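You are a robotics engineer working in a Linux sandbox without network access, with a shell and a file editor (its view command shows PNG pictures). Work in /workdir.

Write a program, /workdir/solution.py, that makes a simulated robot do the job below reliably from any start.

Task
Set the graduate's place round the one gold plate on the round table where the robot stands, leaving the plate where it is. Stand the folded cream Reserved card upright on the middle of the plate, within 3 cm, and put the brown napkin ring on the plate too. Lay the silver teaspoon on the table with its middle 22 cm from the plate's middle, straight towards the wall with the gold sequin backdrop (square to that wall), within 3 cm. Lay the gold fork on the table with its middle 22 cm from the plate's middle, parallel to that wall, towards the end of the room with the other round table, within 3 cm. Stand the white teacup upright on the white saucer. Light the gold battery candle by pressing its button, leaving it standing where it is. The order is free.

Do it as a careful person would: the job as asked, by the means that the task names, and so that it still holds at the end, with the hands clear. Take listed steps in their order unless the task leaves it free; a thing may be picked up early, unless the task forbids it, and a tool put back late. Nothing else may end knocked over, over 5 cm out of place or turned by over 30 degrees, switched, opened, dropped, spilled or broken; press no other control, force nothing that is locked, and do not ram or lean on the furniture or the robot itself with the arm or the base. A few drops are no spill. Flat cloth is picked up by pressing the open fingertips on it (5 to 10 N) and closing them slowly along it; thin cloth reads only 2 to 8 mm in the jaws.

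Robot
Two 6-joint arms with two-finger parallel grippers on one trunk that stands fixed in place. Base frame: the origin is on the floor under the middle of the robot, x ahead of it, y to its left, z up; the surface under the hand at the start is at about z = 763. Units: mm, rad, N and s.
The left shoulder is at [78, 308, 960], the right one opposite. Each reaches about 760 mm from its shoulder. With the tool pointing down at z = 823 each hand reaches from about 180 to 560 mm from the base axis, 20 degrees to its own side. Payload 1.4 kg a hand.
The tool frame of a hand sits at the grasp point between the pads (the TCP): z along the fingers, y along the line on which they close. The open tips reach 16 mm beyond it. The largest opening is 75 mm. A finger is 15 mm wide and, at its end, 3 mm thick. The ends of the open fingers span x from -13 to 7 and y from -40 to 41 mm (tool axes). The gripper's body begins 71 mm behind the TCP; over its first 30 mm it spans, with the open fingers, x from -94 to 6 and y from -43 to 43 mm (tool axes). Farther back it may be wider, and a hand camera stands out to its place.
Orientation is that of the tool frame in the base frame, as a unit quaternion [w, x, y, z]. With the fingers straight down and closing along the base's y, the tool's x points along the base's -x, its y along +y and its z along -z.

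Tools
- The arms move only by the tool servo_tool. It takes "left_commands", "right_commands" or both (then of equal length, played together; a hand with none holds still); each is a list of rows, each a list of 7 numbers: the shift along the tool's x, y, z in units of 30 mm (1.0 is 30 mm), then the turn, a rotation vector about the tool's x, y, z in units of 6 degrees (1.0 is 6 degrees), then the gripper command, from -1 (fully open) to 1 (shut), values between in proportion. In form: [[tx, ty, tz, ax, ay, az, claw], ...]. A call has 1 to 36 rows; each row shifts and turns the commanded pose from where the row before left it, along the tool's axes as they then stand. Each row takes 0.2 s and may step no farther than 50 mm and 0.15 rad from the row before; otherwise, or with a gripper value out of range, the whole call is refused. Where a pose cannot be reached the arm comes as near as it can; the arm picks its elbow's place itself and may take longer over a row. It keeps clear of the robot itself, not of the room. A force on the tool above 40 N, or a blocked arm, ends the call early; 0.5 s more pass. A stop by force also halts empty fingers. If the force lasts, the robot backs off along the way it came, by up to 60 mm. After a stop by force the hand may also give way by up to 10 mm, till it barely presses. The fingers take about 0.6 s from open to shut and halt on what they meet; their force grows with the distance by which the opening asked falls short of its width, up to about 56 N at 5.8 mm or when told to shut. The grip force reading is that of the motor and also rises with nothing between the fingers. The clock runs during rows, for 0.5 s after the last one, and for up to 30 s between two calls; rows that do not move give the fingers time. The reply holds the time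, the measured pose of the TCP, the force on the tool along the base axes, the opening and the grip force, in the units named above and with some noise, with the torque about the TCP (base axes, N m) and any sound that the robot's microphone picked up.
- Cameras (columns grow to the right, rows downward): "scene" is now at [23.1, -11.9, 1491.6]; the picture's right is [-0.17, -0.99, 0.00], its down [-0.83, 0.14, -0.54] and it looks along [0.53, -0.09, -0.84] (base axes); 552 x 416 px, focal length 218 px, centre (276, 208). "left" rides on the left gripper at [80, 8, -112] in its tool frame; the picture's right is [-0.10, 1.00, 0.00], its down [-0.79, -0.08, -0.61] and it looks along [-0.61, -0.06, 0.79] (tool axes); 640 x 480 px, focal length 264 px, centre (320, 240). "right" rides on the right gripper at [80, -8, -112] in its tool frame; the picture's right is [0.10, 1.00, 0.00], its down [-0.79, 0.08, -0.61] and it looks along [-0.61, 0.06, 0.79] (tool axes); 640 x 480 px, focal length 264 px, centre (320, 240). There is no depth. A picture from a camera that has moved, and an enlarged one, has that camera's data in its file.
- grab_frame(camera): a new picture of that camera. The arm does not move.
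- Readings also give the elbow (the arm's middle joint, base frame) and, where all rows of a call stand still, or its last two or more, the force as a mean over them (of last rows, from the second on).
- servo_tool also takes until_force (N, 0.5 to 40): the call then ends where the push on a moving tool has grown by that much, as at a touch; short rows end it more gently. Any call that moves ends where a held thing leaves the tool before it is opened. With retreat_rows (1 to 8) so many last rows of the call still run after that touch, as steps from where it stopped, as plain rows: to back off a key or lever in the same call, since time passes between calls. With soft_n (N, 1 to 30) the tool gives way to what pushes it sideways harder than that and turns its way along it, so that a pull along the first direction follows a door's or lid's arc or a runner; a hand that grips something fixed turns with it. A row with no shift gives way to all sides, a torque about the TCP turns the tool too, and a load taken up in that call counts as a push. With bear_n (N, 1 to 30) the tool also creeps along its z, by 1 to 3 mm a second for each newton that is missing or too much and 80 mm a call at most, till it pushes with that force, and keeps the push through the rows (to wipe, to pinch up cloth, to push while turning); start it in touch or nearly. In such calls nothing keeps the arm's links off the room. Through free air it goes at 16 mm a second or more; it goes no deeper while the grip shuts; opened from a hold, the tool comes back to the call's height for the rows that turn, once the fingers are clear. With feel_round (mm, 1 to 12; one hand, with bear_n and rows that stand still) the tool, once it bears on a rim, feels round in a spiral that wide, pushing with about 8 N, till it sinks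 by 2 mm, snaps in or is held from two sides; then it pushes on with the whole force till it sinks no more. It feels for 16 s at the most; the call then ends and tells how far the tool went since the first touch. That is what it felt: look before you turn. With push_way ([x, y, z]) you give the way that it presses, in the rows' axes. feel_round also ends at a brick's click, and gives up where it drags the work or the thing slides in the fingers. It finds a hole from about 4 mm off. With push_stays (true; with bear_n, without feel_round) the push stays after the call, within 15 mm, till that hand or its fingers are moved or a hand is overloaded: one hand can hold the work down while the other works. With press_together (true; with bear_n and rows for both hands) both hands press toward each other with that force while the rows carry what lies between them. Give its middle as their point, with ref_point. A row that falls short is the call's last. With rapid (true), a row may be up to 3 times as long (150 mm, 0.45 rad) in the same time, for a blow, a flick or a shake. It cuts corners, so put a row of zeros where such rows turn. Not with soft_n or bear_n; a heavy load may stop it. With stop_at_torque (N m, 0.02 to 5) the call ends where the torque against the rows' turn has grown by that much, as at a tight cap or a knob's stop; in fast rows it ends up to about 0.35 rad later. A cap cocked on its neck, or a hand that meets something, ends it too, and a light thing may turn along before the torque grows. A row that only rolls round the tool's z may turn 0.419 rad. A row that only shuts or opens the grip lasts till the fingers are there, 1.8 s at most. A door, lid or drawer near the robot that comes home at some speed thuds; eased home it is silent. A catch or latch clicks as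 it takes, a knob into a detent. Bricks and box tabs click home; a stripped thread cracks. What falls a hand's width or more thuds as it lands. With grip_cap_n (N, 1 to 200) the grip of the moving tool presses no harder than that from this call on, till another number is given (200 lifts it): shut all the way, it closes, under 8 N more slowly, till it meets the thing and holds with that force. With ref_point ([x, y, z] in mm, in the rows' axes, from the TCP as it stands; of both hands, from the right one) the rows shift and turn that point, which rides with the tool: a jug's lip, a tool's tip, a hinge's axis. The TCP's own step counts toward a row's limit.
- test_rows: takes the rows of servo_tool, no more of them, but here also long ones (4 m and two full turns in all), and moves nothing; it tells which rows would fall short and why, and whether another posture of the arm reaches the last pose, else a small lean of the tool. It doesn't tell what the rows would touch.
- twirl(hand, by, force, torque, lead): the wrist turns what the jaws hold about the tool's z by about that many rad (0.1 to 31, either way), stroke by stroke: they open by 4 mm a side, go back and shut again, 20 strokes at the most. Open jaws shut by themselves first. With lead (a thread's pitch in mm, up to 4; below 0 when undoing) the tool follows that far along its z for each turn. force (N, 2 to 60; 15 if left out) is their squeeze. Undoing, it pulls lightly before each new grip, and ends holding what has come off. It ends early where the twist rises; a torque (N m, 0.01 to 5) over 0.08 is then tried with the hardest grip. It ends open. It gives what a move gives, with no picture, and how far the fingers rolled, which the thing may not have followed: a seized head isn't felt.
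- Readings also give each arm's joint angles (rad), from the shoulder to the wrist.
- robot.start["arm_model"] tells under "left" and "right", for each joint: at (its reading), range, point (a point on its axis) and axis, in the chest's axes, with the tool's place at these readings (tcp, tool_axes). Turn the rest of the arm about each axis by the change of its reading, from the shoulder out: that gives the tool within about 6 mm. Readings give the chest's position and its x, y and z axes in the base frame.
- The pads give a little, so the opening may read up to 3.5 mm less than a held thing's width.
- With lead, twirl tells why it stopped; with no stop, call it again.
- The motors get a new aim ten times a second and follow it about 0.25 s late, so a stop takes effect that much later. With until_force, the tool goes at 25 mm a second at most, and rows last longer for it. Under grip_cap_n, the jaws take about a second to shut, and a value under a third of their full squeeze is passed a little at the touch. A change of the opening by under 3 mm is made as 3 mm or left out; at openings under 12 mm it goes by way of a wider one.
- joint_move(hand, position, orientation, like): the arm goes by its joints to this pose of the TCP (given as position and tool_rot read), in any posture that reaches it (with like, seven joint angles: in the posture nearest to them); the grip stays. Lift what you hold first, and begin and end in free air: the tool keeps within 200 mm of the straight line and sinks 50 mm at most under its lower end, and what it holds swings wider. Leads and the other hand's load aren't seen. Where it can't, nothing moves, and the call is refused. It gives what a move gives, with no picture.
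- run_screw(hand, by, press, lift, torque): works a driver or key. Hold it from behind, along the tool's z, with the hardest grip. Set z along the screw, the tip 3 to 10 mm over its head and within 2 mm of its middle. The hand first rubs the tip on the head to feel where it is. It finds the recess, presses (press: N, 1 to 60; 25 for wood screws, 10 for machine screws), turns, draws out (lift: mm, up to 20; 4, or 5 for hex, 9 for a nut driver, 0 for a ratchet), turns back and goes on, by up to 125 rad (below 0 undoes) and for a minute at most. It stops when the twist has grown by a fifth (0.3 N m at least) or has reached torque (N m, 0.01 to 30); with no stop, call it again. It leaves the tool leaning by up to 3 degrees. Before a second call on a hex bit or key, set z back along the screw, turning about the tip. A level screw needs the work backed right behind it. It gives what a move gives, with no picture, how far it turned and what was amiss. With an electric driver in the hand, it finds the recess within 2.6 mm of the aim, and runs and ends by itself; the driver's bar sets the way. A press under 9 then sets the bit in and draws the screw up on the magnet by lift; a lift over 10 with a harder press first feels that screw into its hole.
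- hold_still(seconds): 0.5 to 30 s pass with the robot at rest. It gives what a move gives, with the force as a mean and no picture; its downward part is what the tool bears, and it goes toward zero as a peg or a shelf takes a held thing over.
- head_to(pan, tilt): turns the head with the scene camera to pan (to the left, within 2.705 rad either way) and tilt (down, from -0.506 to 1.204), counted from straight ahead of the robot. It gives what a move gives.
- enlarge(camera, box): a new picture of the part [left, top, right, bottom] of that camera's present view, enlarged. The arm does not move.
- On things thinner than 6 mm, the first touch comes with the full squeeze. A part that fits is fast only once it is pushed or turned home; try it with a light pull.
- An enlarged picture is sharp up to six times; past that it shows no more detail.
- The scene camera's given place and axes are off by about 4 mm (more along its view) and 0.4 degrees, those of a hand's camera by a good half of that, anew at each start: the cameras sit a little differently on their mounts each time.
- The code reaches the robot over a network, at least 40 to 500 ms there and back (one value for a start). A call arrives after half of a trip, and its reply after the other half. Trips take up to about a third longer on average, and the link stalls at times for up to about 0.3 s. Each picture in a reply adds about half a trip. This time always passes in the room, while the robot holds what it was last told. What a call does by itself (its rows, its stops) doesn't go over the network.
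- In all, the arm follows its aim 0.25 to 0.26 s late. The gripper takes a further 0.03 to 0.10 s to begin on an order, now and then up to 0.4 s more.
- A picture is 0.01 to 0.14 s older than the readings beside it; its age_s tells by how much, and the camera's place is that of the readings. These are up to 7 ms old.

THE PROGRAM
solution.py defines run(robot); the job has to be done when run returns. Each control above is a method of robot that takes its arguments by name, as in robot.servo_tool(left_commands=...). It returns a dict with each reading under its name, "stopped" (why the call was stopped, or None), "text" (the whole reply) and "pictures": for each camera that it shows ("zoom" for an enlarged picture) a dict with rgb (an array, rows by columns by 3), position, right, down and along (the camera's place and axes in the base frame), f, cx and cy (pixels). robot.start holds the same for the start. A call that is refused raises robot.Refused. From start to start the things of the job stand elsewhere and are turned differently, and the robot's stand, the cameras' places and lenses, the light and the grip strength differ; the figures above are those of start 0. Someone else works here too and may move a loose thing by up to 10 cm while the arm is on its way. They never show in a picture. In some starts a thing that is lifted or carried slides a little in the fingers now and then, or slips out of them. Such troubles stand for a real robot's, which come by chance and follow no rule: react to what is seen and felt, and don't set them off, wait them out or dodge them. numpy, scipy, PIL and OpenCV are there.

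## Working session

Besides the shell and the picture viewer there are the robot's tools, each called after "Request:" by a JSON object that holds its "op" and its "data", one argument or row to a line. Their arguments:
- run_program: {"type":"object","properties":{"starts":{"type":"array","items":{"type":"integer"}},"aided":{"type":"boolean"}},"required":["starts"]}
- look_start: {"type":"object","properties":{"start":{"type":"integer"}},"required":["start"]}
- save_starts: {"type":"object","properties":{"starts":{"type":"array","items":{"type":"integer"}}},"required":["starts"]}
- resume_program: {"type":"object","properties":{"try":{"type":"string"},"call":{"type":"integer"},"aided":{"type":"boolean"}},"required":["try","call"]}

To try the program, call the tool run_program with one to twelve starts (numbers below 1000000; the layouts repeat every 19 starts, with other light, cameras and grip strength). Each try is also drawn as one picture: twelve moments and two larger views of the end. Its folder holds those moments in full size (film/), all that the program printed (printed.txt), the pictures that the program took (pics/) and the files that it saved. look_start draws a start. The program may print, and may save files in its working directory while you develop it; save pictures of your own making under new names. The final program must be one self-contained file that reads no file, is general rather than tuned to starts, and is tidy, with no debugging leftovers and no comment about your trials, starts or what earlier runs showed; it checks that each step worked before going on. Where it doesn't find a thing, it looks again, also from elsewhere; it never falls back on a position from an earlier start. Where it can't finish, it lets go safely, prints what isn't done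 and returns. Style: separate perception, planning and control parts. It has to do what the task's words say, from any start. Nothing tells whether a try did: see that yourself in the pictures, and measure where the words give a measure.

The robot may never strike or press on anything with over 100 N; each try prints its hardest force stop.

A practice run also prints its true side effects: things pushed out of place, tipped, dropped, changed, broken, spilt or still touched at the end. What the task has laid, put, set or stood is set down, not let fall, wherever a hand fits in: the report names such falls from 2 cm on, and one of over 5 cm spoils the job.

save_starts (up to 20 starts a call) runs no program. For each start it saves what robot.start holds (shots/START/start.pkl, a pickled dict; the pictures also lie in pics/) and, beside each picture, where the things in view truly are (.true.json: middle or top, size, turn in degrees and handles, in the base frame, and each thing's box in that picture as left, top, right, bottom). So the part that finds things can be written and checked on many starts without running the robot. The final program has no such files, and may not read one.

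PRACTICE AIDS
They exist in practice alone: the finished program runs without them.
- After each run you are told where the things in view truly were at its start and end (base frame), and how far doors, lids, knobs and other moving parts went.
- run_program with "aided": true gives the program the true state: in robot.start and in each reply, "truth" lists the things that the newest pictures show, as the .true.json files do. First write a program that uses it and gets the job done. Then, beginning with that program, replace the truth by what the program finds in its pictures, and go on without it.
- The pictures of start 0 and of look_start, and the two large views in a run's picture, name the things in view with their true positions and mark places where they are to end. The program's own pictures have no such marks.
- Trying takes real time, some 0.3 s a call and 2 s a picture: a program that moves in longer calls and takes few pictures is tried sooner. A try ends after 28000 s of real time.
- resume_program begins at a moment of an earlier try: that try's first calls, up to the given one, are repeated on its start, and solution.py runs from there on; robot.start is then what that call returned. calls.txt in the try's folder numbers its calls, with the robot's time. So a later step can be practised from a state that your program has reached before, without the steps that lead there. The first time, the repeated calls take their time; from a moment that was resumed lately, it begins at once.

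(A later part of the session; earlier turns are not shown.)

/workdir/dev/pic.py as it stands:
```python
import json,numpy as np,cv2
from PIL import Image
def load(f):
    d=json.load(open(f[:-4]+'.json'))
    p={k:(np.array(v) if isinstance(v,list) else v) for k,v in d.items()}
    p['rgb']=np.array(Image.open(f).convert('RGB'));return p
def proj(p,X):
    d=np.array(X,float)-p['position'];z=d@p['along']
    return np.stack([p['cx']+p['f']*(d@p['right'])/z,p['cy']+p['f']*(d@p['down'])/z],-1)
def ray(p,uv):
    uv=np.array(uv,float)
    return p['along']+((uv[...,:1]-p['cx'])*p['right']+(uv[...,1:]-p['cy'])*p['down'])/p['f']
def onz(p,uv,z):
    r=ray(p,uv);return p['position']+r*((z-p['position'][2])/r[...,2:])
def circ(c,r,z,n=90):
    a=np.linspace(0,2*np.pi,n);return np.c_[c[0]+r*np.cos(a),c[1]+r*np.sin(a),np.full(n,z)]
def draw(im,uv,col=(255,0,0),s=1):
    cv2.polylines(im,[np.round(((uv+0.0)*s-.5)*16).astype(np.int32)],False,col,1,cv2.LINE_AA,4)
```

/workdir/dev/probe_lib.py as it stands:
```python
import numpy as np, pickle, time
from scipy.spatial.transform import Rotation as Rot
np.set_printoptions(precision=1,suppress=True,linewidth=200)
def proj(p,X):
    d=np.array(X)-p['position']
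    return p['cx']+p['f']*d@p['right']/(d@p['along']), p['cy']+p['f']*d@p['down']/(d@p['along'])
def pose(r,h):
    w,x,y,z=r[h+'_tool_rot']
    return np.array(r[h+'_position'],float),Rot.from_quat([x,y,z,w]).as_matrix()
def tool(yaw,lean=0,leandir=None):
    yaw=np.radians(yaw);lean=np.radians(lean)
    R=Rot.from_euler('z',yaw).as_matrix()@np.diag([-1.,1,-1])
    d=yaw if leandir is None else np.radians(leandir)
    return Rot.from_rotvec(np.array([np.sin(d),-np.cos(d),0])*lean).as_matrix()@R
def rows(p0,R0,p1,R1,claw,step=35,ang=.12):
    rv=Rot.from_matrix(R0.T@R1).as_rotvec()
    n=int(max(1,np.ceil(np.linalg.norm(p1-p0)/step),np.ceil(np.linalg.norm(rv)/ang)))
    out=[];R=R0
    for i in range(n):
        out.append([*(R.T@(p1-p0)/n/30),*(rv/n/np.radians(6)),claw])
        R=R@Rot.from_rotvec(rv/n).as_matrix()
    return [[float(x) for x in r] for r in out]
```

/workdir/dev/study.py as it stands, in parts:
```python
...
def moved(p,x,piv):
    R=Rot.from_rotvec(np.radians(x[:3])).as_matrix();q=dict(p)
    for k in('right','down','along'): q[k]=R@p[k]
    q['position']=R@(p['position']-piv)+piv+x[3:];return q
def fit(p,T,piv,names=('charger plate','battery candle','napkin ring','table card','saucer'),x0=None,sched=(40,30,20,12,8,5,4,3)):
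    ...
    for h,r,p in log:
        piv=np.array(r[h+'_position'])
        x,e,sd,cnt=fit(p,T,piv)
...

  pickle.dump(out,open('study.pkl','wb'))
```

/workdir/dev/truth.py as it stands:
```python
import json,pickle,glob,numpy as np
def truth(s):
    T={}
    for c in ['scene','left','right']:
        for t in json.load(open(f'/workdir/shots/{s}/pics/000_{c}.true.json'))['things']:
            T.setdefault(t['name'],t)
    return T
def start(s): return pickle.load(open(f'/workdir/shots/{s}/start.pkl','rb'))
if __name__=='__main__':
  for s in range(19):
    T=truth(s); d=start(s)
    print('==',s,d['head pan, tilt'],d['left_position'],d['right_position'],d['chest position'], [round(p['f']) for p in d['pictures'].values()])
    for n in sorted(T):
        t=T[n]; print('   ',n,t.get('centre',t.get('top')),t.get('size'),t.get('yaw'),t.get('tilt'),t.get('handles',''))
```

View /workdir/dev/s.png

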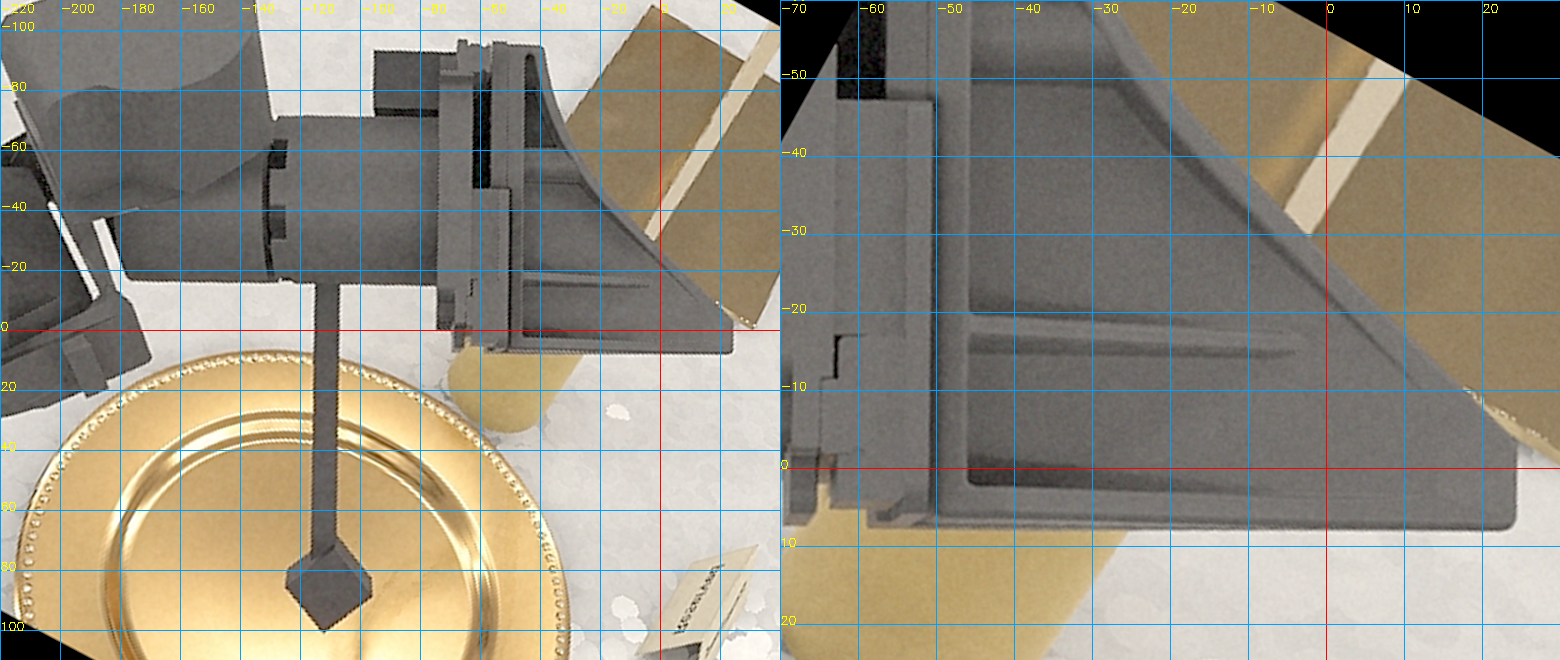

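```bash
cd /workdir/dev
python3 - <<'E'
from study import *
def rect(f,c,z,w,h,s):
    p=load(f);xx,yy=np.meshgrid(np.arange(-w,w,1/s),-np.arange(-h,h,1/s))
    uv=proj(p,np.stack([xx+c[0],yy+c[1],0*xx+z],-1)).astype(np.float32)
    im=cv2.remap(p['rgb'],uv[...,0]-.5,uv[...,1]-.5,cv2.INTER_CUBIC)
    for x in range(-w//10*10,w,10): cv2.line(im,(int((x+w)*s),0),(int((x+w)*s),12 if x else 999),(255,0,0));cv2.putText(im,str(x),(int((x+w)*s),24),0,.35,(0,0,255))
    for y in range(-h//10*10,h,10): cv2.line(im,(0,int((h-y)*s)),(12 if y else 9999,int((h-y)*s)),(255,0,0))
    return im
a=rect('../runs/003_start0/pics/010_zoom.png',(478,232),766,110,30,6)
b=rect('../runs/003_start0/pics/009_zoom.png',(397,-424),766,110,30,6)
D=pickle.load(open('study.pkl','rb'))
def crop(s,h,i,X,w):
    e=[e for e in D if e[0]==s and e[1]==h][i];p=moved(e[3],e[4],np.array(e[2][h+'_position']));u,v=proj(p,X)
    return cv2.resize(cv2.getRectSubPix(p['rgb'],(w,w*3//4),(u,v)),(440,330),interpolation=cv2.INTER_CUBIC)
c=np.hstack([crop(0,'right',6,[478,232,770],160),crop(0,'left',4,[478,232,770],200),crop(1,'right',7,[346,-417,770],120)])
Image.fromarray(np.vstack([a,b,c])).save('s.png')
E
```

```text
(no output)
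```

View /workdir/dev/s.png

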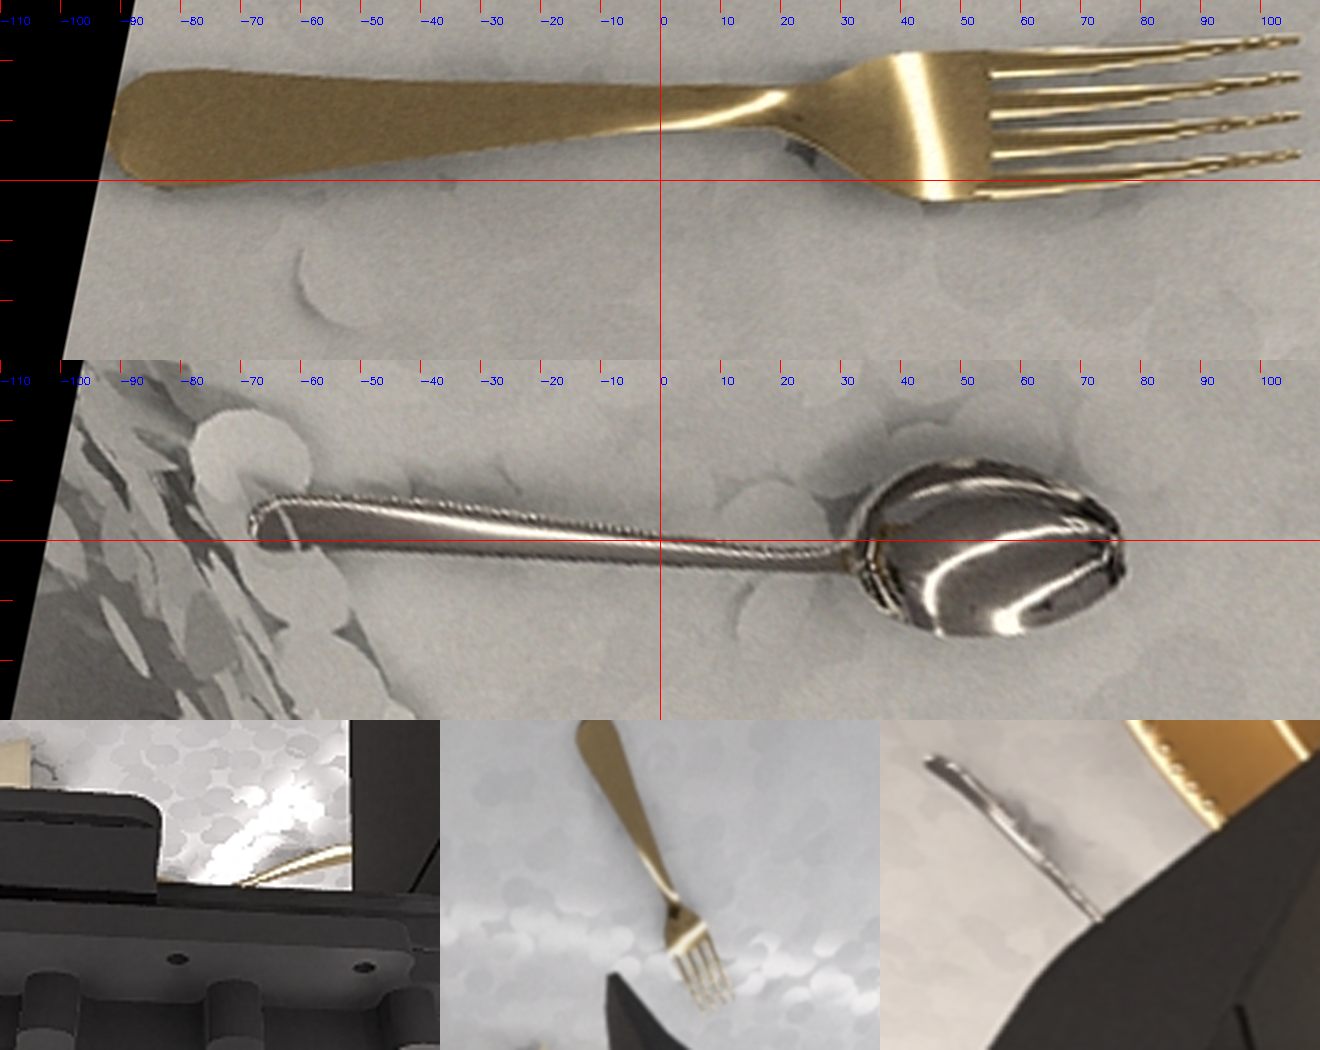

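```bash
cd /workdir/dev; python3 - <<'E'
from study import *
T=truth(0)
p=load('../runs/005_start0/pics/010_right.png');piv=np.array([590.,-114,965])
x,e,sd,_=fit(p,T,piv,x0=np.array([-2.3,2.9,-1.7,-3.5,-7.5,-3.6]),sched=(12,8,5,4,3,3));print(x,e)
def show(p,curves,box=None,s=1.25):
    im=cv2.resize(p['rgb'],None,fx=s,fy=s,interpolation=cv2.INTER_CUBIC)
    for c in curves:
        for u in proj(p,c)[::2]*s: cv2.circle(im,(int(u[0]),int(u[1])),1,(255,0,0),-1)
    if box: im=im[box[1]:box[1]+480,box[0]:box[0]+640]
    return im[:480,:640]
c=(651,-99);b=(632,-99)
cand=lambda c,b:[circ(c,37.5,859),circ(c,35,863),circ(c,31,863),circ(c,37.5,764),circ(b,7.5,861,40),np.array([[c[0],c[1],z] for z in(855,855,870,870,887,887)])]
q=moved(load('../runs/005_start0/pics/011_zoom.png'),x,piv)
i1=show(q,cand(c,b),(250,0),1.75)
z=load('../runs/005_start0/pics/006_zoom.png')
x2,e,sd,_=fit(z,T,np.array([431,-106,770.]),sched=(20,12,8,5,3));print(x2,e)
mv=lambda f:moved(load(f),x2,np.array([431,-106,770.]))
i2=show(mv('../runs/005_start0/pics/004_zoom.png'),cand(c,b),(200,170),1.85)
a=np.radians(146);u=np.array([np.cos(a),np.sin(a),0]);cc=np.array([495,-572,0])-13*u
i3=show(mv('../runs/003_start0/pics/012_zoom.png'),[circ(cc,43,824),circ(cc,41,800),circ(cc,35,780),circ(cc,24,763),np.array([cc+u*r+[0,0,z] for r,z in((43,815),(58,818),(69,803),(58,788),(38,785)) for _ in(0,1)])],(250,120),2)
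s=(647,-384)
i4=show(mv('../runs/005_start0/pics/005_zoom.png'),[circ(s,75,782),circ(s,33,769)],(220,160),2)
Image.fromarray(np.vstack([np.hstack([i1,i2]),np.hstack([i3,i4])])).save('s.png')
E
```

```text
[-1.8  2.5 -1.8 -6.9 -7.5 -5.7] 0.2950206211769303
[-0.3  0.3 -0.2 -0.3 -5.9 -4.9] 0.2930299116911241
```

View /workdir/dev/s.png

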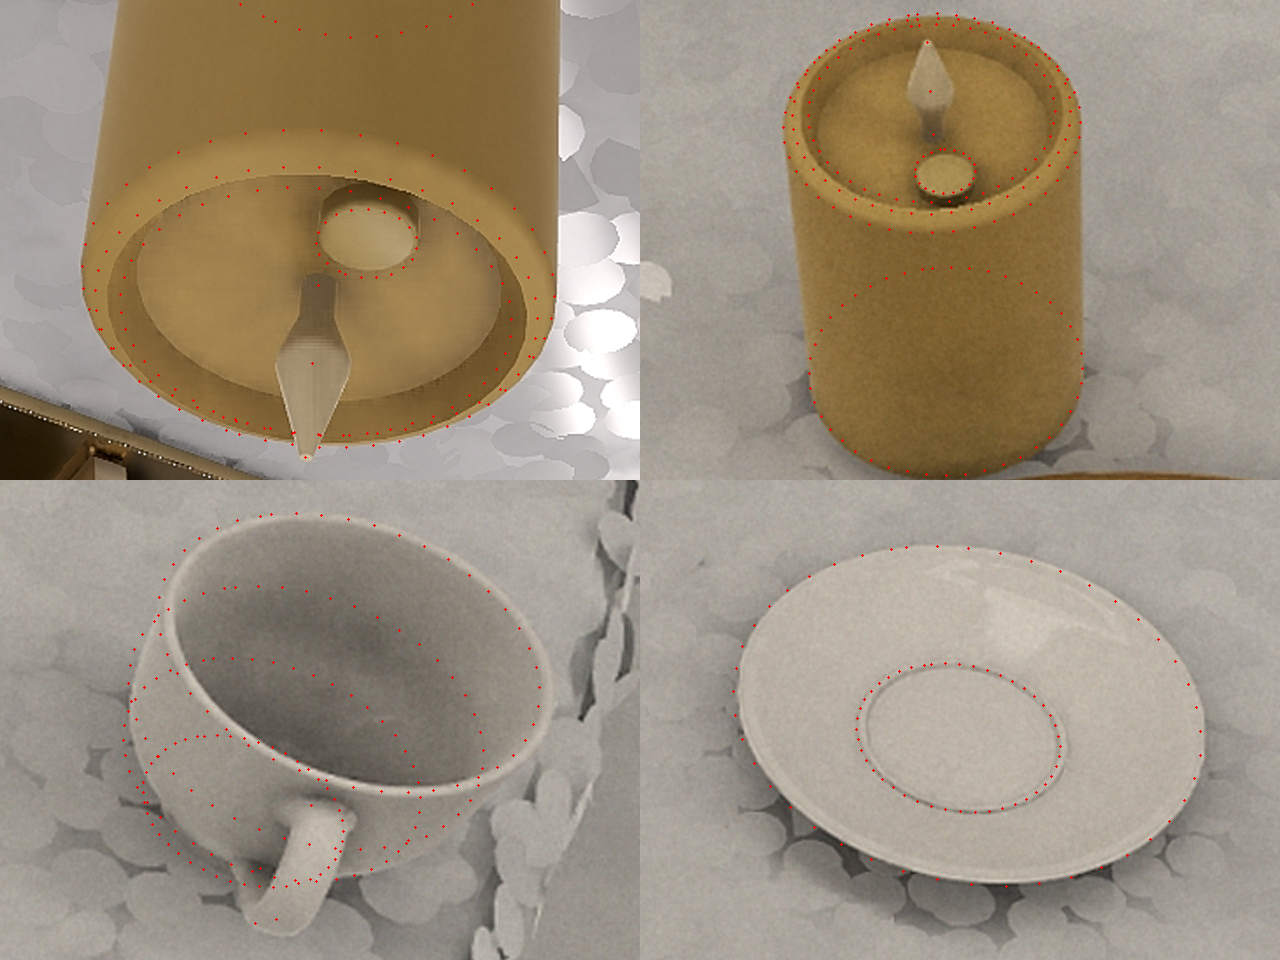

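```bash
cd /workdir
cat dev/probe_lib.py > solution.py; cat >> solution.py <<'E'
def run(robot):
    r=robot.start
    log={}
    cmd={h:pose(r,h) for h in('left','right')}
    def go(h,p,R,claw=-1,step=35,**k):
        nonlocal r
        p0,R0=cmd[h]; p=np.array(p,float)
        r=robot.servo_tool(**{h+'_commands':rows(p0,R0,p,R,claw,step)},**k)
        cmd[h]=(p,R)
    def zoom(p,X):
        uv=np.array([proj(p,x) for x in X]);lo,hi=uv.min(0),uv.max(0);c=(lo+hi)/2
        w=min(276,max(46,(hi-lo)[0]/2,(hi-lo)[1]/2*552/416));h=w*416/552
        c=np.clip(c,[w,h],[552-w,416-h])
        return robot.enlarge(camera='scene',box=[int(round(v)) for v in(c[0]-w,c[1]-h,c[0]+w,c[1]+h)])['pictures']['zoom']
    go('right',[130,-560,1000],tool(-70,10))
    go('left',[150,540,1000],tool(65,10))
    for i,pan in enumerate((0,1.25,2.5,-1.25,-2.5)):
        robot.head_to(pan=pan,tilt=0.0)
        log['room%d'%i]=robot.grab_frame(camera='scene')['pictures']['scene']
    robot.head_to(pan=-0.25,tilt=0.95)
    p=log['base']=robot.grab_frame(camera='scene')['pictures']['scene']
    log['L']=zoom(p,[[x,y,763] for x,y in((200,-250),(900,-250),(900,480),(330,480))])
    log['R']=zoom(p,[[x,y,763] for x,y in((200,0),(900,0),(850,-800),(300,-800))])
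    T={t['name']:t for t in robot.start['truth'] if 'centre' in t}
    for n in('table card','teaspoon','fork','napkin ring','teacup','battery candle'):
        log[n]=zoom(p,[T[n]['centre']])
    P=np.array(T['charger plate']['centre'])
    log['charger plate']=zoom(p,[P+[a,b,0] for a in(-200,290) for b in(-250,250)])
    for h,d,yaw in(('right',[-30,-60],25),('left',[-50,90],-35)):
        go(h,[P[0]+d[0],P[1]+d[1],960],tool(yaw,10))
        log[h]=(r,robot.grab_frame(camera=h)['pictures'][h])
        if h=='right':
            go(h,np.array(T['teaspoon']['centre'])+[-20,0,90],tool(0,15));log['h_spoon']=(r,robot.grab_frame(camera=h)['pictures'][h])
            go(h,np.array(T['teacup']['centre'])+[-70,50,130],tool(-35,35));log['h_cup']=(r,robot.grab_frame(camera=h)['pictures'][h])
            go('right',[130,-560,1000],tool(-70,10))
    go('left',np.array(T['table card']['centre'])+[-50,0,110],tool(0,30));log['h_card']=(r,robot.grab_frame(camera='left')['pictures']['left'])
    pickle.dump(log,open('log.pkl','wb'))
E
```

```text
(no output)
```

Request:
{"op": "run_program", "data": {
  "starts": [2,3,5,8,10,13,14,17],
  "aided": true
}}

```text
start 2: the program ran to its end; ended at 39 s after 34 calls; force stops 0; side effects: none; picture: runs/008_start2/film.png
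truly, at the start (base frame, mm): table card middle [523.0, 56.0, 791.0], turned 0.0 degrees; charger top [396.0, -141.0, 767.0], turned -135.0 degrees; teaspoon middle [382.0, -382.0, 770.0], turned 0.0 degrees; front round table top [990.0, -141.0, 763.0], turned -135.0 degrees; fork middle [496.0, 278.0, 771.0], turned 0.0 degrees; napkin ring middle [612.0, 185.0, 777.0], turned 73.0 degrees; teacup middle [456.0, -602.0, 794.0], turned -116.0 degrees; gold candle button middle [596.0, -134.0, 858.0], slid to -0.0 (shut 0.0, open 2.0); charger plate middle [396.0, -141.0, 772.0], turned -135.0 degrees; battery candle middle [615.0, -134.0, 825.0], turned -90.0 degrees; saucer middle [614.0, -409.0, 773.0], turned -25.0 degrees
truly, at the end (base frame, mm): table card middle [523.0, 56.0, 791.0], turned 0.0 degrees; charger top [396.0, -141.0, 767.0], turned -135.0 degrees; teaspoon middle [382.0, -382.0, 770.0], turned 0.0 degrees; fork middle [496.0, 278.0, 771.0], turned 0.0 degrees; napkin ring middle [612.0, 185.0, 777.0], turned 73.0 degrees; teacup middle [456.0, -602.0, 794.0], turned -116.0 degrees; saucer top [614.0, -409.0, 769.0], turned -25.0 degrees; gold candle button middle [596.0, -134.0, 858.0], slid to -0.0 (shut 0.0, open 2.0); charger plate middle [396.0, -141.0, 772.0], turned -135.0 degrees; battery candle middle [615.0, -134.0, 825.0], turned -90.0 degrees
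truly, parts that move: gold candle button slides from 0 (shut) to 2 (open) mm: -0 at the start, -0 to -0 on the way, -0 at the end

start 3: the program ran to its end; ended at 36 s after 34 calls; force stops 0; side effects: none; picture: runs/008_start3/film.png
truly, at the start (base frame, mm): table card middle [460.0, 53.0, 791.0], turned 0.0 degrees; charger top [361.0, -177.0, 767.0], turned -135.0 degrees; teaspoon middle [306.0, -460.0, 770.0], turned 0.0 degrees; front round table top [955.0, -177.0, 763.0], turned -135.0 degrees; fork middle [532.0, 222.0, 771.0], turned 0.0 degrees; napkin ring middle [643.0, 156.0, 777.0], turned 4.0 degrees; teacup middle [465.0, -593.0, 794.0], turned 71.0 degrees; gold candle button middle [561.0, -170.0, 858.0], slid to -0.0 (shut 0.0, open 2.0); charger plate middle [361.0, -177.0, 772.0], turned -135.0 degrees; battery candle middle [580.0, -170.0, 825.0], turned -90.0 degrees; saucer middle [568.0, -419.0, 773.0], turned 152.0 degrees
truly, at the end (base frame, mm): table card middle [460.0, 53.0, 791.0], turned 0.0 degrees; charger top [361.0, -177.0, 767.0], turned -135.0 degrees; teaspoon middle [306.0, -460.0, 770.0], turned 0.0 degrees; front round table top [955.0, -177.0, 763.0], turned -135.0 degrees; fork middle [532.0, 222.0, 771.0], turned 0.0 degrees; napkin ring middle [643.0, 156.0, 777.0], turned 4.0 degrees; teacup middle [465.0, -593.0, 794.0], turned 71.0 degrees; saucer top [568.0, -419.0, 769.0], turned 152.0 degrees; gold candle button middle [561.0, -170.0, 858.0], slid to -0.0 (shut 0.0, open 2.0); charger plate middle [361.0, -177.0, 772.0], turned -135.0 degrees; battery candle middle [580.0, -170.0, 825.0], turned -90.0 degrees
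truly, parts that move: gold candle button slides from 0 (shut) to 2 (open) mm: -0 at the start, -0 to -0 on the way, -0 at the end

start 5: the program ran to its end; ended at 44 s after 34 calls; force stops 0; side effects: none; picture: runs/008_start5/film.png
truly, at the start (base frame, mm): table card middle [516.0, 55.0, 791.0], turned 0.0 degrees; charger top [396.0, -212.0, 767.0], turned -135.0 degrees; teaspoon middle [355.0, -525.0, 770.0], turned 0.0 degrees; front round table top [990.0, -212.0, 763.0], turned -135.0 degrees; fork middle [441.0, 214.0, 771.0], turned 0.0 degrees; napkin ring middle [665.0, 158.0, 777.0], turned -50.0 degrees; teacup middle [473.0, -659.0, 794.0], turned -125.0 degrees; saucer top [664.0, -530.0, 769.0], turned 150.0 degrees; gold candle button middle [596.0, -205.0, 858.0], slid to -0.0 (shut 0.0, open 2.0); charger plate middle [396.0, -212.0, 772.0], turned -135.0 degrees; battery candle middle [615.0, -205.0, 825.0], turned -90.0 degrees
truly, at the end (base frame, mm): table card middle [516.0, 55.0, 791.0], turned 0.0 degrees; charger top [396.0, -212.0, 767.0], turned -135.0 degrees; teaspoon middle [355.0, -525.0, 770.0], turned 0.0 degrees; front round table top [990.0, -212.0, 763.0], turned -135.0 degrees; fork middle [441.0, 214.0, 771.0], turned 0.0 degrees; napkin ring middle [665.0, 158.0, 777.0], turned -50.0 degrees; teacup middle [473.0, -659.0, 794.0], turned -125.0 degrees; saucer top [664.0, -530.0, 769.0], turned 150.0 degrees; gold candle button middle [596.0, -205.0, 858.0], slid to -0.0 (shut 0.0, open 2.0); charger plate middle [396.0, -212.0, 772.0], turned -135.0 degrees; battery candle middle [615.0, -205.0, 825.0], turned -90.0 degrees
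truly, parts that move: gold candle button slides from 0 (shut) to 2 (open) mm: -0 at the start, -0 to -0 on the way, -0 at the end

start 8: the program ran to its end; ended at 38 s after 34 calls; force stops 0; side effects: none; picture: runs/008_start8/film.png
truly, at the start (base frame, mm): table card middle [438.0, 42.0, 791.0], turned 0.0 degrees; charger top [361.0, -177.0, 767.0], turned -135.0 degrees; teaspoon middle [346.0, -417.0, 770.0], turned 0.0 degrees; front round table top [955.0, -177.0, 763.0], turned -135.0 degrees; fork middle [447.0, 228.0, 771.0], turned 0.0 degrees; napkin ring middle [581.0, 186.0, 777.0], turned 84.0 degrees; teacup middle [419.0, -625.0, 794.0], turned -178.0 degrees; gold candle button middle [561.0, -170.0, 858.0], slid to -0.0 (shut 0.0, open 2.0); charger plate middle [361.0, -177.0, 772.0], turned -135.0 degrees; battery candle middle [580.0, -170.0, 825.0], turned -90.0 degrees; saucer middle [616.0, -511.0, 773.0], turned -43.0 degrees
truly, at the end (base frame, mm): table card middle [438.0, 42.0, 791.0], turned 0.0 degrees; charger top [361.0, -177.0, 767.0], turned -135.0 degrees; teaspoon middle [346.0, -417.0, 770.0], turned 0.0 degrees; front round table top [955.0, -177.0, 763.0], turned -135.0 degrees; fork middle [447.0, 228.0, 771.0], turned 0.0 degrees; napkin ring middle [581.0, 186.0, 777.0], turned 84.0 degrees; teacup middle [419.0, -625.0, 794.0], turned -178.0 degrees; saucer top [616.0, -511.0, 769.0], turned -43.0 degrees; gold candle button middle [561.0, -170.0, 858.0], slid to -0.0 (shut 0.0, open 2.0); charger plate middle [361.0, -177.0, 772.0], turned -135.0 degrees; battery candle middle [580.0, -170.0, 825.0], turned -90.0 degrees
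truly, parts that move: gold candle button slides from 0 (shut) to 2 (open) mm: -0 at the start, -0 to -0 on the way, -0 at the end

start 10: the program ran to its end; ended at 42 s after 34 calls; force stops 0; side effects: none; picture: runs/008_start10/film.png
truly, at the start (base frame, mm): table card middle [509.0, 113.0, 791.0], turned 0.0 degrees; charger top [431.0, -106.0, 767.0], turned -135.0 degrees; teaspoon middle [417.0, -346.0, 770.0], turned 0.0 degrees; front round table top [1025.0, -106.0, 763.0], turned -135.0 degrees; fork middle [554.0, 307.0, 771.0], turned 0.0 degrees; napkin ring middle [728.0, 225.0, 777.0], turned -73.0 degrees; teacup middle [504.0, -541.0, 794.0], turned -149.0 degrees; gold candle button middle [632.0, -99.0, 858.0], slid to -0.0 (shut 0.0, open 2.0); charger plate middle [431.0, -106.0, 772.0], turned -135.0 degrees; battery candle middle [651.0, -99.0, 825.0], turned -90.0 degrees
truly, at the end (base frame, mm): table card middle [509.0, 113.0, 791.0], turned 0.0 degrees; charger top [431.0, -106.0, 767.0], turned -135.0 degrees; teaspoon middle [417.0, -346.0, 770.0], turned 0.0 degrees; front round table top [1025.0, -106.0, 763.0], turned -135.0 degrees; fork middle [554.0, 307.0, 771.0], turned 0.0 degrees; teacup middle [504.0, -541.0, 794.0], turned -149.0 degrees; saucer top [667.0, -445.0, 769.0], turned 61.0 degrees; gold candle button middle [632.0, -99.0, 858.0], slid to -0.0 (shut 0.0, open 2.0); charger plate middle [431.0, -106.0, 772.0], turned -135.0 degrees; battery candle middle [651.0, -99.0, 825.0], turned -90.0 degrees
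truly, parts that move: gold candle button slides from 0 (shut) to 2 (open) mm: -0 at the start, -0 to -0 on the way, -0 at the end

start 13: the program ran to its end; ended at 41 s after 34 calls; force stops 0; side effects: none; picture: runs/008_start13/film.png
truly, at the start (base frame, mm): table card middle [564.0, 0.0, 791.0], turned 0.0 degrees; charger top [396.0, -212.0, 767.0], turned -135.0 degrees; teaspoon middle [382.0, -453.0, 770.0], turned 0.0 degrees; front round table top [990.0, -212.0, 763.0], turned -135.0 degrees; fork middle [477.0, 235.0, 771.0], turned 0.0 degrees; napkin ring middle [672.0, 83.0, 777.0], turned 148.0 degrees; teacup middle [521.0, -679.0, 794.0], turned -91.0 degrees; gold candle button middle [596.0, -205.0, 858.0], slid to -0.0 (shut 0.0, open 2.0); charger plate middle [396.0, -212.0, 772.0], turned -135.0 degrees; battery candle middle [615.0, -205.0, 825.0], turned -90.0 degrees
truly, at the end (base frame, mm): table card middle [564.0, 0.0, 791.0], turned 0.0 degrees; charger top [396.0, -212.0, 767.0], turned -135.0 degrees; teaspoon middle [382.0, -453.0, 770.0], turned 0.0 degrees; front round table top [990.0, -212.0, 763.0], turned -135.0 degrees; fork middle [477.0, 235.0, 771.0], turned 0.0 degrees; napkin ring middle [672.0, 83.0, 777.0], turned 148.0 degrees; teacup middle [521.0, -679.0, 794.0], turned -91.0 degrees; saucer top [674.0, -549.0, 769.0], turned -148.0 degrees; gold candle button middle [596.0, -205.0, 858.0], slid to -0.0 (shut 0.0, open 2.0); battery candle middle [615.0, -205.0, 825.0], turned -90.0 degrees; charger plate middle [396.0, -212.0, 772.0], turned -135.0 degrees
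truly, parts that move: gold candle button slides from 0 (shut) to 2 (open) mm: -0 at the start, -0 to -0 on the way, -0 at the end

start 14: the program ran to its end; ended at 40 s after 34 calls; force stops 0; side effects: none; picture: runs/008_start14/film.png
truly, at the start (base frame, mm): table card middle [539.0, 83.0, 791.0], turned 0.0 degrees; charger top [431.0, -177.0, 767.0], turned -135.0 degrees; teaspoon middle [374.0, -456.0, 770.0], turned 0.0 degrees; front round table top [1025.0, -177.0, 763.0], turned -135.0 degrees; fork middle [461.0, 245.0, 771.0], turned 0.0 degrees; napkin ring middle [699.0, 110.0, 777.0], turned -7.0 degrees; teacup middle [476.0, -621.0, 794.0], turned -88.0 degrees; gold candle button middle [632.0, -170.0, 858.0], slid to -0.0 (shut 0.0, open 2.0); charger plate middle [431.0, -177.0, 772.0], turned -135.0 degrees; battery candle middle [651.0, -170.0, 825.0], turned -90.0 degrees
truly, at the end (base frame, mm): table card middle [539.0, 83.0, 791.0], turned 0.0 degrees; charger top [431.0, -177.0, 767.0], turned -135.0 degrees; teaspoon middle [374.0, -456.0, 770.0], turned 0.0 degrees; front round table top [1025.0, -177.0, 763.0], turned -135.0 degrees; fork middle [461.0, 245.0, 771.0], turned 0.0 degrees; napkin ring middle [699.0, 110.0, 777.0], turned -7.0 degrees; teacup middle [476.0, -621.0, 794.0], turned -88.0 degrees; saucer top [661.0, -445.0, 769.0], turned -151.0 degrees; gold candle button middle [632.0, -170.0, 858.0], slid to -0.0 (shut 0.0, open 2.0); charger plate middle [431.0, -177.0, 772.0], turned -135.0 degrees; battery candle middle [651.0, -170.0, 825.0], turned -90.0 degrees
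truly, parts that move: gold candle button slides from 0 (shut) to 2 (open) mm: -0 at the start, -0 to -0 on the way, -0 at the end

start 17: the program ran to its end; ended at 44 s after 34 calls; force stops 0; side effects: none; picture: runs/008_start17/film.png
truly, at the start (base frame, mm): table card middle [534.0, 46.0, 791.0], turned 0.0 degrees; charger top [396.0, -141.0, 767.0], turned -135.0 degrees; teaspoon middle [382.0, -382.0, 770.0], turned 0.0 degrees; front round table top [990.0, -141.0, 763.0], turned -135.0 degrees; fork middle [433.0, 233.0, 771.0], turned 0.0 degrees; napkin ring middle [689.0, 159.0, 777.0], turned -122.0 degrees; teacup middle [420.0, -551.0, 794.0], turned -174.0 degrees; gold candle button middle [596.0, -134.0, 858.0], slid to -0.0 (shut 0.0, open 2.0); charger plate middle [396.0, -141.0, 772.0], turned -135.0 degrees; battery candle middle [615.0, -134.0, 825.0], turned -90.0 degrees; saucer middle [591.0, -397.0, 773.0], turned -38.0 degrees
truly, at the end (base frame, mm): table card middle [534.0, 46.0, 791.0], turned 0.0 degrees; charger top [396.0, -141.0, 767.0], turned -135.0 degrees; teaspoon middle [382.0, -382.0, 770.0], turned 0.0 degrees; front round table top [990.0, -141.0, 763.0], turned -135.0 degrees; fork middle [433.0, 233.0, 771.0], turned 0.0 degrees; napkin ring middle [689.0, 159.0, 777.0], turned -122.0 degrees; teacup middle [420.0, -551.0, 794.0], turned -174.0 degrees; saucer top [591.0, -397.0, 769.0], turned -38.0 degrees; gold candle button middle [596.0, -134.0, 858.0], slid to -0.0 (shut 0.0, open 2.0); battery candle middle [615.0, -134.0, 825.0], turned -90.0 degrees; charger plate middle [396.0, -141.0, 772.0], turned -135.0 degrees
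truly, parts that move: gold candle button slides from 0 (shut) to 2 (open) mm: -0 at the start, -0 to -0 on the way, -0 at the end
```

```bash
cd /workdir/dev; cat >> truth.py <<'E'
SAUCER={5:(664,-530),10:(667,-445),13:(674,-549),14:(661,-445)}
def poses(s):
    T=truth(s);o={}
    for k,n in(('plate','charger plate'),('candle','battery candle'),('card','table card'),('ring','napkin ring'),('fork','fork'),('spoon','teaspoon'),('cup','teacup'),('saucer','saucer')):
        if k=='saucer' and s in SAUCER: o[k]=np.array([*SAUCER[s],0.]);continue
        if n not in T: continue
        t=T[n];a=np.radians(t['yaw']);c=np.array(t['centre'][:2])
        if k=='cup': c=c-13*np.array([np.cos(a),np.sin(a)])
        o[k]=np.r_[c,a]
    return o
E
python3 - <<'E'
from study import *
S=[2,3,5,8,10,13,14,17]
G={s:pickle.load(open(f'../runs/008_start{s}/log.pkl','rb')) for s in S}
rows=[]
for s in(8,14):
    rows.append(np.hstack([cv2.resize(G[s][k]['rgb'],(414,312),interpolation=cv2.INTER_AREA) for k in('room0','L','R','charger plate')]))
    rows.append(np.hstack([cv2.resize(G[s][k][1]['rgb'],(414,312),interpolation=cv2.INTER_AREA) for k in('right','h_spoon','h_cup','h_card')]))
Image.fromarray(np.vstack(rows)).save('s.png')
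np.set_printoptions(precision=2)
def feats(p):
    im=p['rgb'].astype(np.float32);L=np.log(cv2.GaussianBlur(im,(0,0),1)+4)
    F=np.dstack([L[...,1],L[...,0]-L[...,2],L[...,0]-L[...,1]])
    b=F[(F[...,0]>np.percentile(F[...,0],50))&(im.max(2)<245)]
    m=np.percentile(b[:,1],25)
    for i in range(5): k=abs(b[:,1]-m)<.02;m=b[k,1].mean()
    ref=np.median(b[k],0);return F-ref,ref
def at(p,F,X):
    uv=proj(p,X);v=np.array([mc(F[...,c],[uv[:,1],uv[:,0]],order=1) for c in range(3)]).T
    return v
rng=np.random.default_rng(0)
for s in S:
    P=poses(s);o=[]
    for k,n,z,w in(('card','table card',800,5),('ring','napkin ring',770,4),('candle','battery candle',810,15),('cup','teacup',805,20),('plate','charger plate',770,100)):
        p=G[s][n];F,ref=feats(p);X=np.c_[P[k][:2]+rng.uniform(-w,w,(200,2)),np.full(200,z)]
        v=at(p,F,X);o.append(f'{k} {np.median(v,0)}')
    p=G[s]['L'];F,ref=feats(p)
    cl=F[(abs(F[...,1])<.1)]
    print(s,*o);print('    ref',ref,'cloth warm by lum',np.array([np.median(cl[abs(cl[:,0]-l)<.03,1]) if (abs(cl[:,0]-l)<.03).sum()>30 else np.nan for l in(-.2,-.1,0,.1,.15,.2,.25)])*100,'noise %.3f'%(1.48*np.median(abs(F[...,1][abs(F[...,0])<.04]))))
E
```

```text
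2 card [-0.18  0.23  0.06] ring [-1.29  0.58  0.32] candle [-0.48  0.81  0.22] cup [-0.3   0.07  0.02] plate [-0.12  0.82  0.25]
    ref [5.09 0.01 0.02] cloth warm by lum [ 1.08  0.32 -0.04  0.15  0.12  0.11  0.14] noise 0.006
3 card [-0.19  0.22  0.06] ring [-1.32  0.57  0.32] candle [-0.52  0.81  0.22] cup [-0.4   0.06  0.02] plate [-0.08  0.79  0.25]
    ref [5.2  0.03 0.03] cloth warm by lum [ 1.1   0.46  0.01  0.03 -0.11 -0.21 -0.44] noise 0.006
5 card [-0.12  0.22  0.06] ring [-1.13  0.44  0.26] candle [-0.5   0.8   0.21] cup [-0.31  0.07  0.02] plate [-0.33  0.83  0.27]
    ref [ 5.17 -0.    0.  ] cloth warm by lum [ 0.98  0.41 -0.04  0.    0.07  0.03  0.03] noise 0.005
8 card [-0.21  0.22  0.06] ring [-1.18  0.07  0.05] candle [-0.51  0.77  0.2 ] cup [-0.36  0.06  0.02] plate [-0.17  0.81  0.25]
    ref [ 5.17 -0.25 -0.16] cloth warm by lum [ 0.75  0.19 -0.04  0.18  0.4   0.6   0.99] noise 0.005
10 card [-0.2   0.23  0.06] ring [-1.02  0.26  0.16] candle [-0.5   0.79  0.21] cup [-0.46  0.06  0.02] plate [-0.26  0.83  0.26]
    ref [ 5.26  0.   -0.  ] cloth warm by lum [ 1.04  0.47 -0.02 -0.01 -0.01 -0.04 -0.14] noise 0.005
13 card [-0.13  0.22  0.06] ring [-1.2   0.04  0.03] candle [-0.49  0.8   0.21] cup [-0.31  0.07  0.02] plate [-0.35  0.82  0.27]
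    ref [ 5.07 -0.02 -0.01] cloth warm by lum [ 0.99  0.42 -0.06 -0.02  0.09 -0.03 -0.11] noise 0.005
14 card [-0.17  0.22  0.06] ring [-1.01  0.33  0.2 ] candle [-0.49  0.81  0.22] cup [-0.4   0.07  0.03] plate [-0.54  0.85  0.29]
    ref [5.18 0.05 0.05] cloth warm by lum [ 1.01  0.69 -0.04 -0.02 -0.19 -0.46 -0.61] noise 0.006
17 card [-0.19  0.23  0.07] ring [-1.33  0.56  0.31] candle [-0.5   0.81  0.22] cup [-0.31  0.07  0.02] plate [-0.31  0.84  0.27]
    ref [ 5.17 -0.02 -0.  ] cloth warm by lum [ 1.14  0.36 -0.05  0.06  0.09  0.16  0.18] noise 0.005
```

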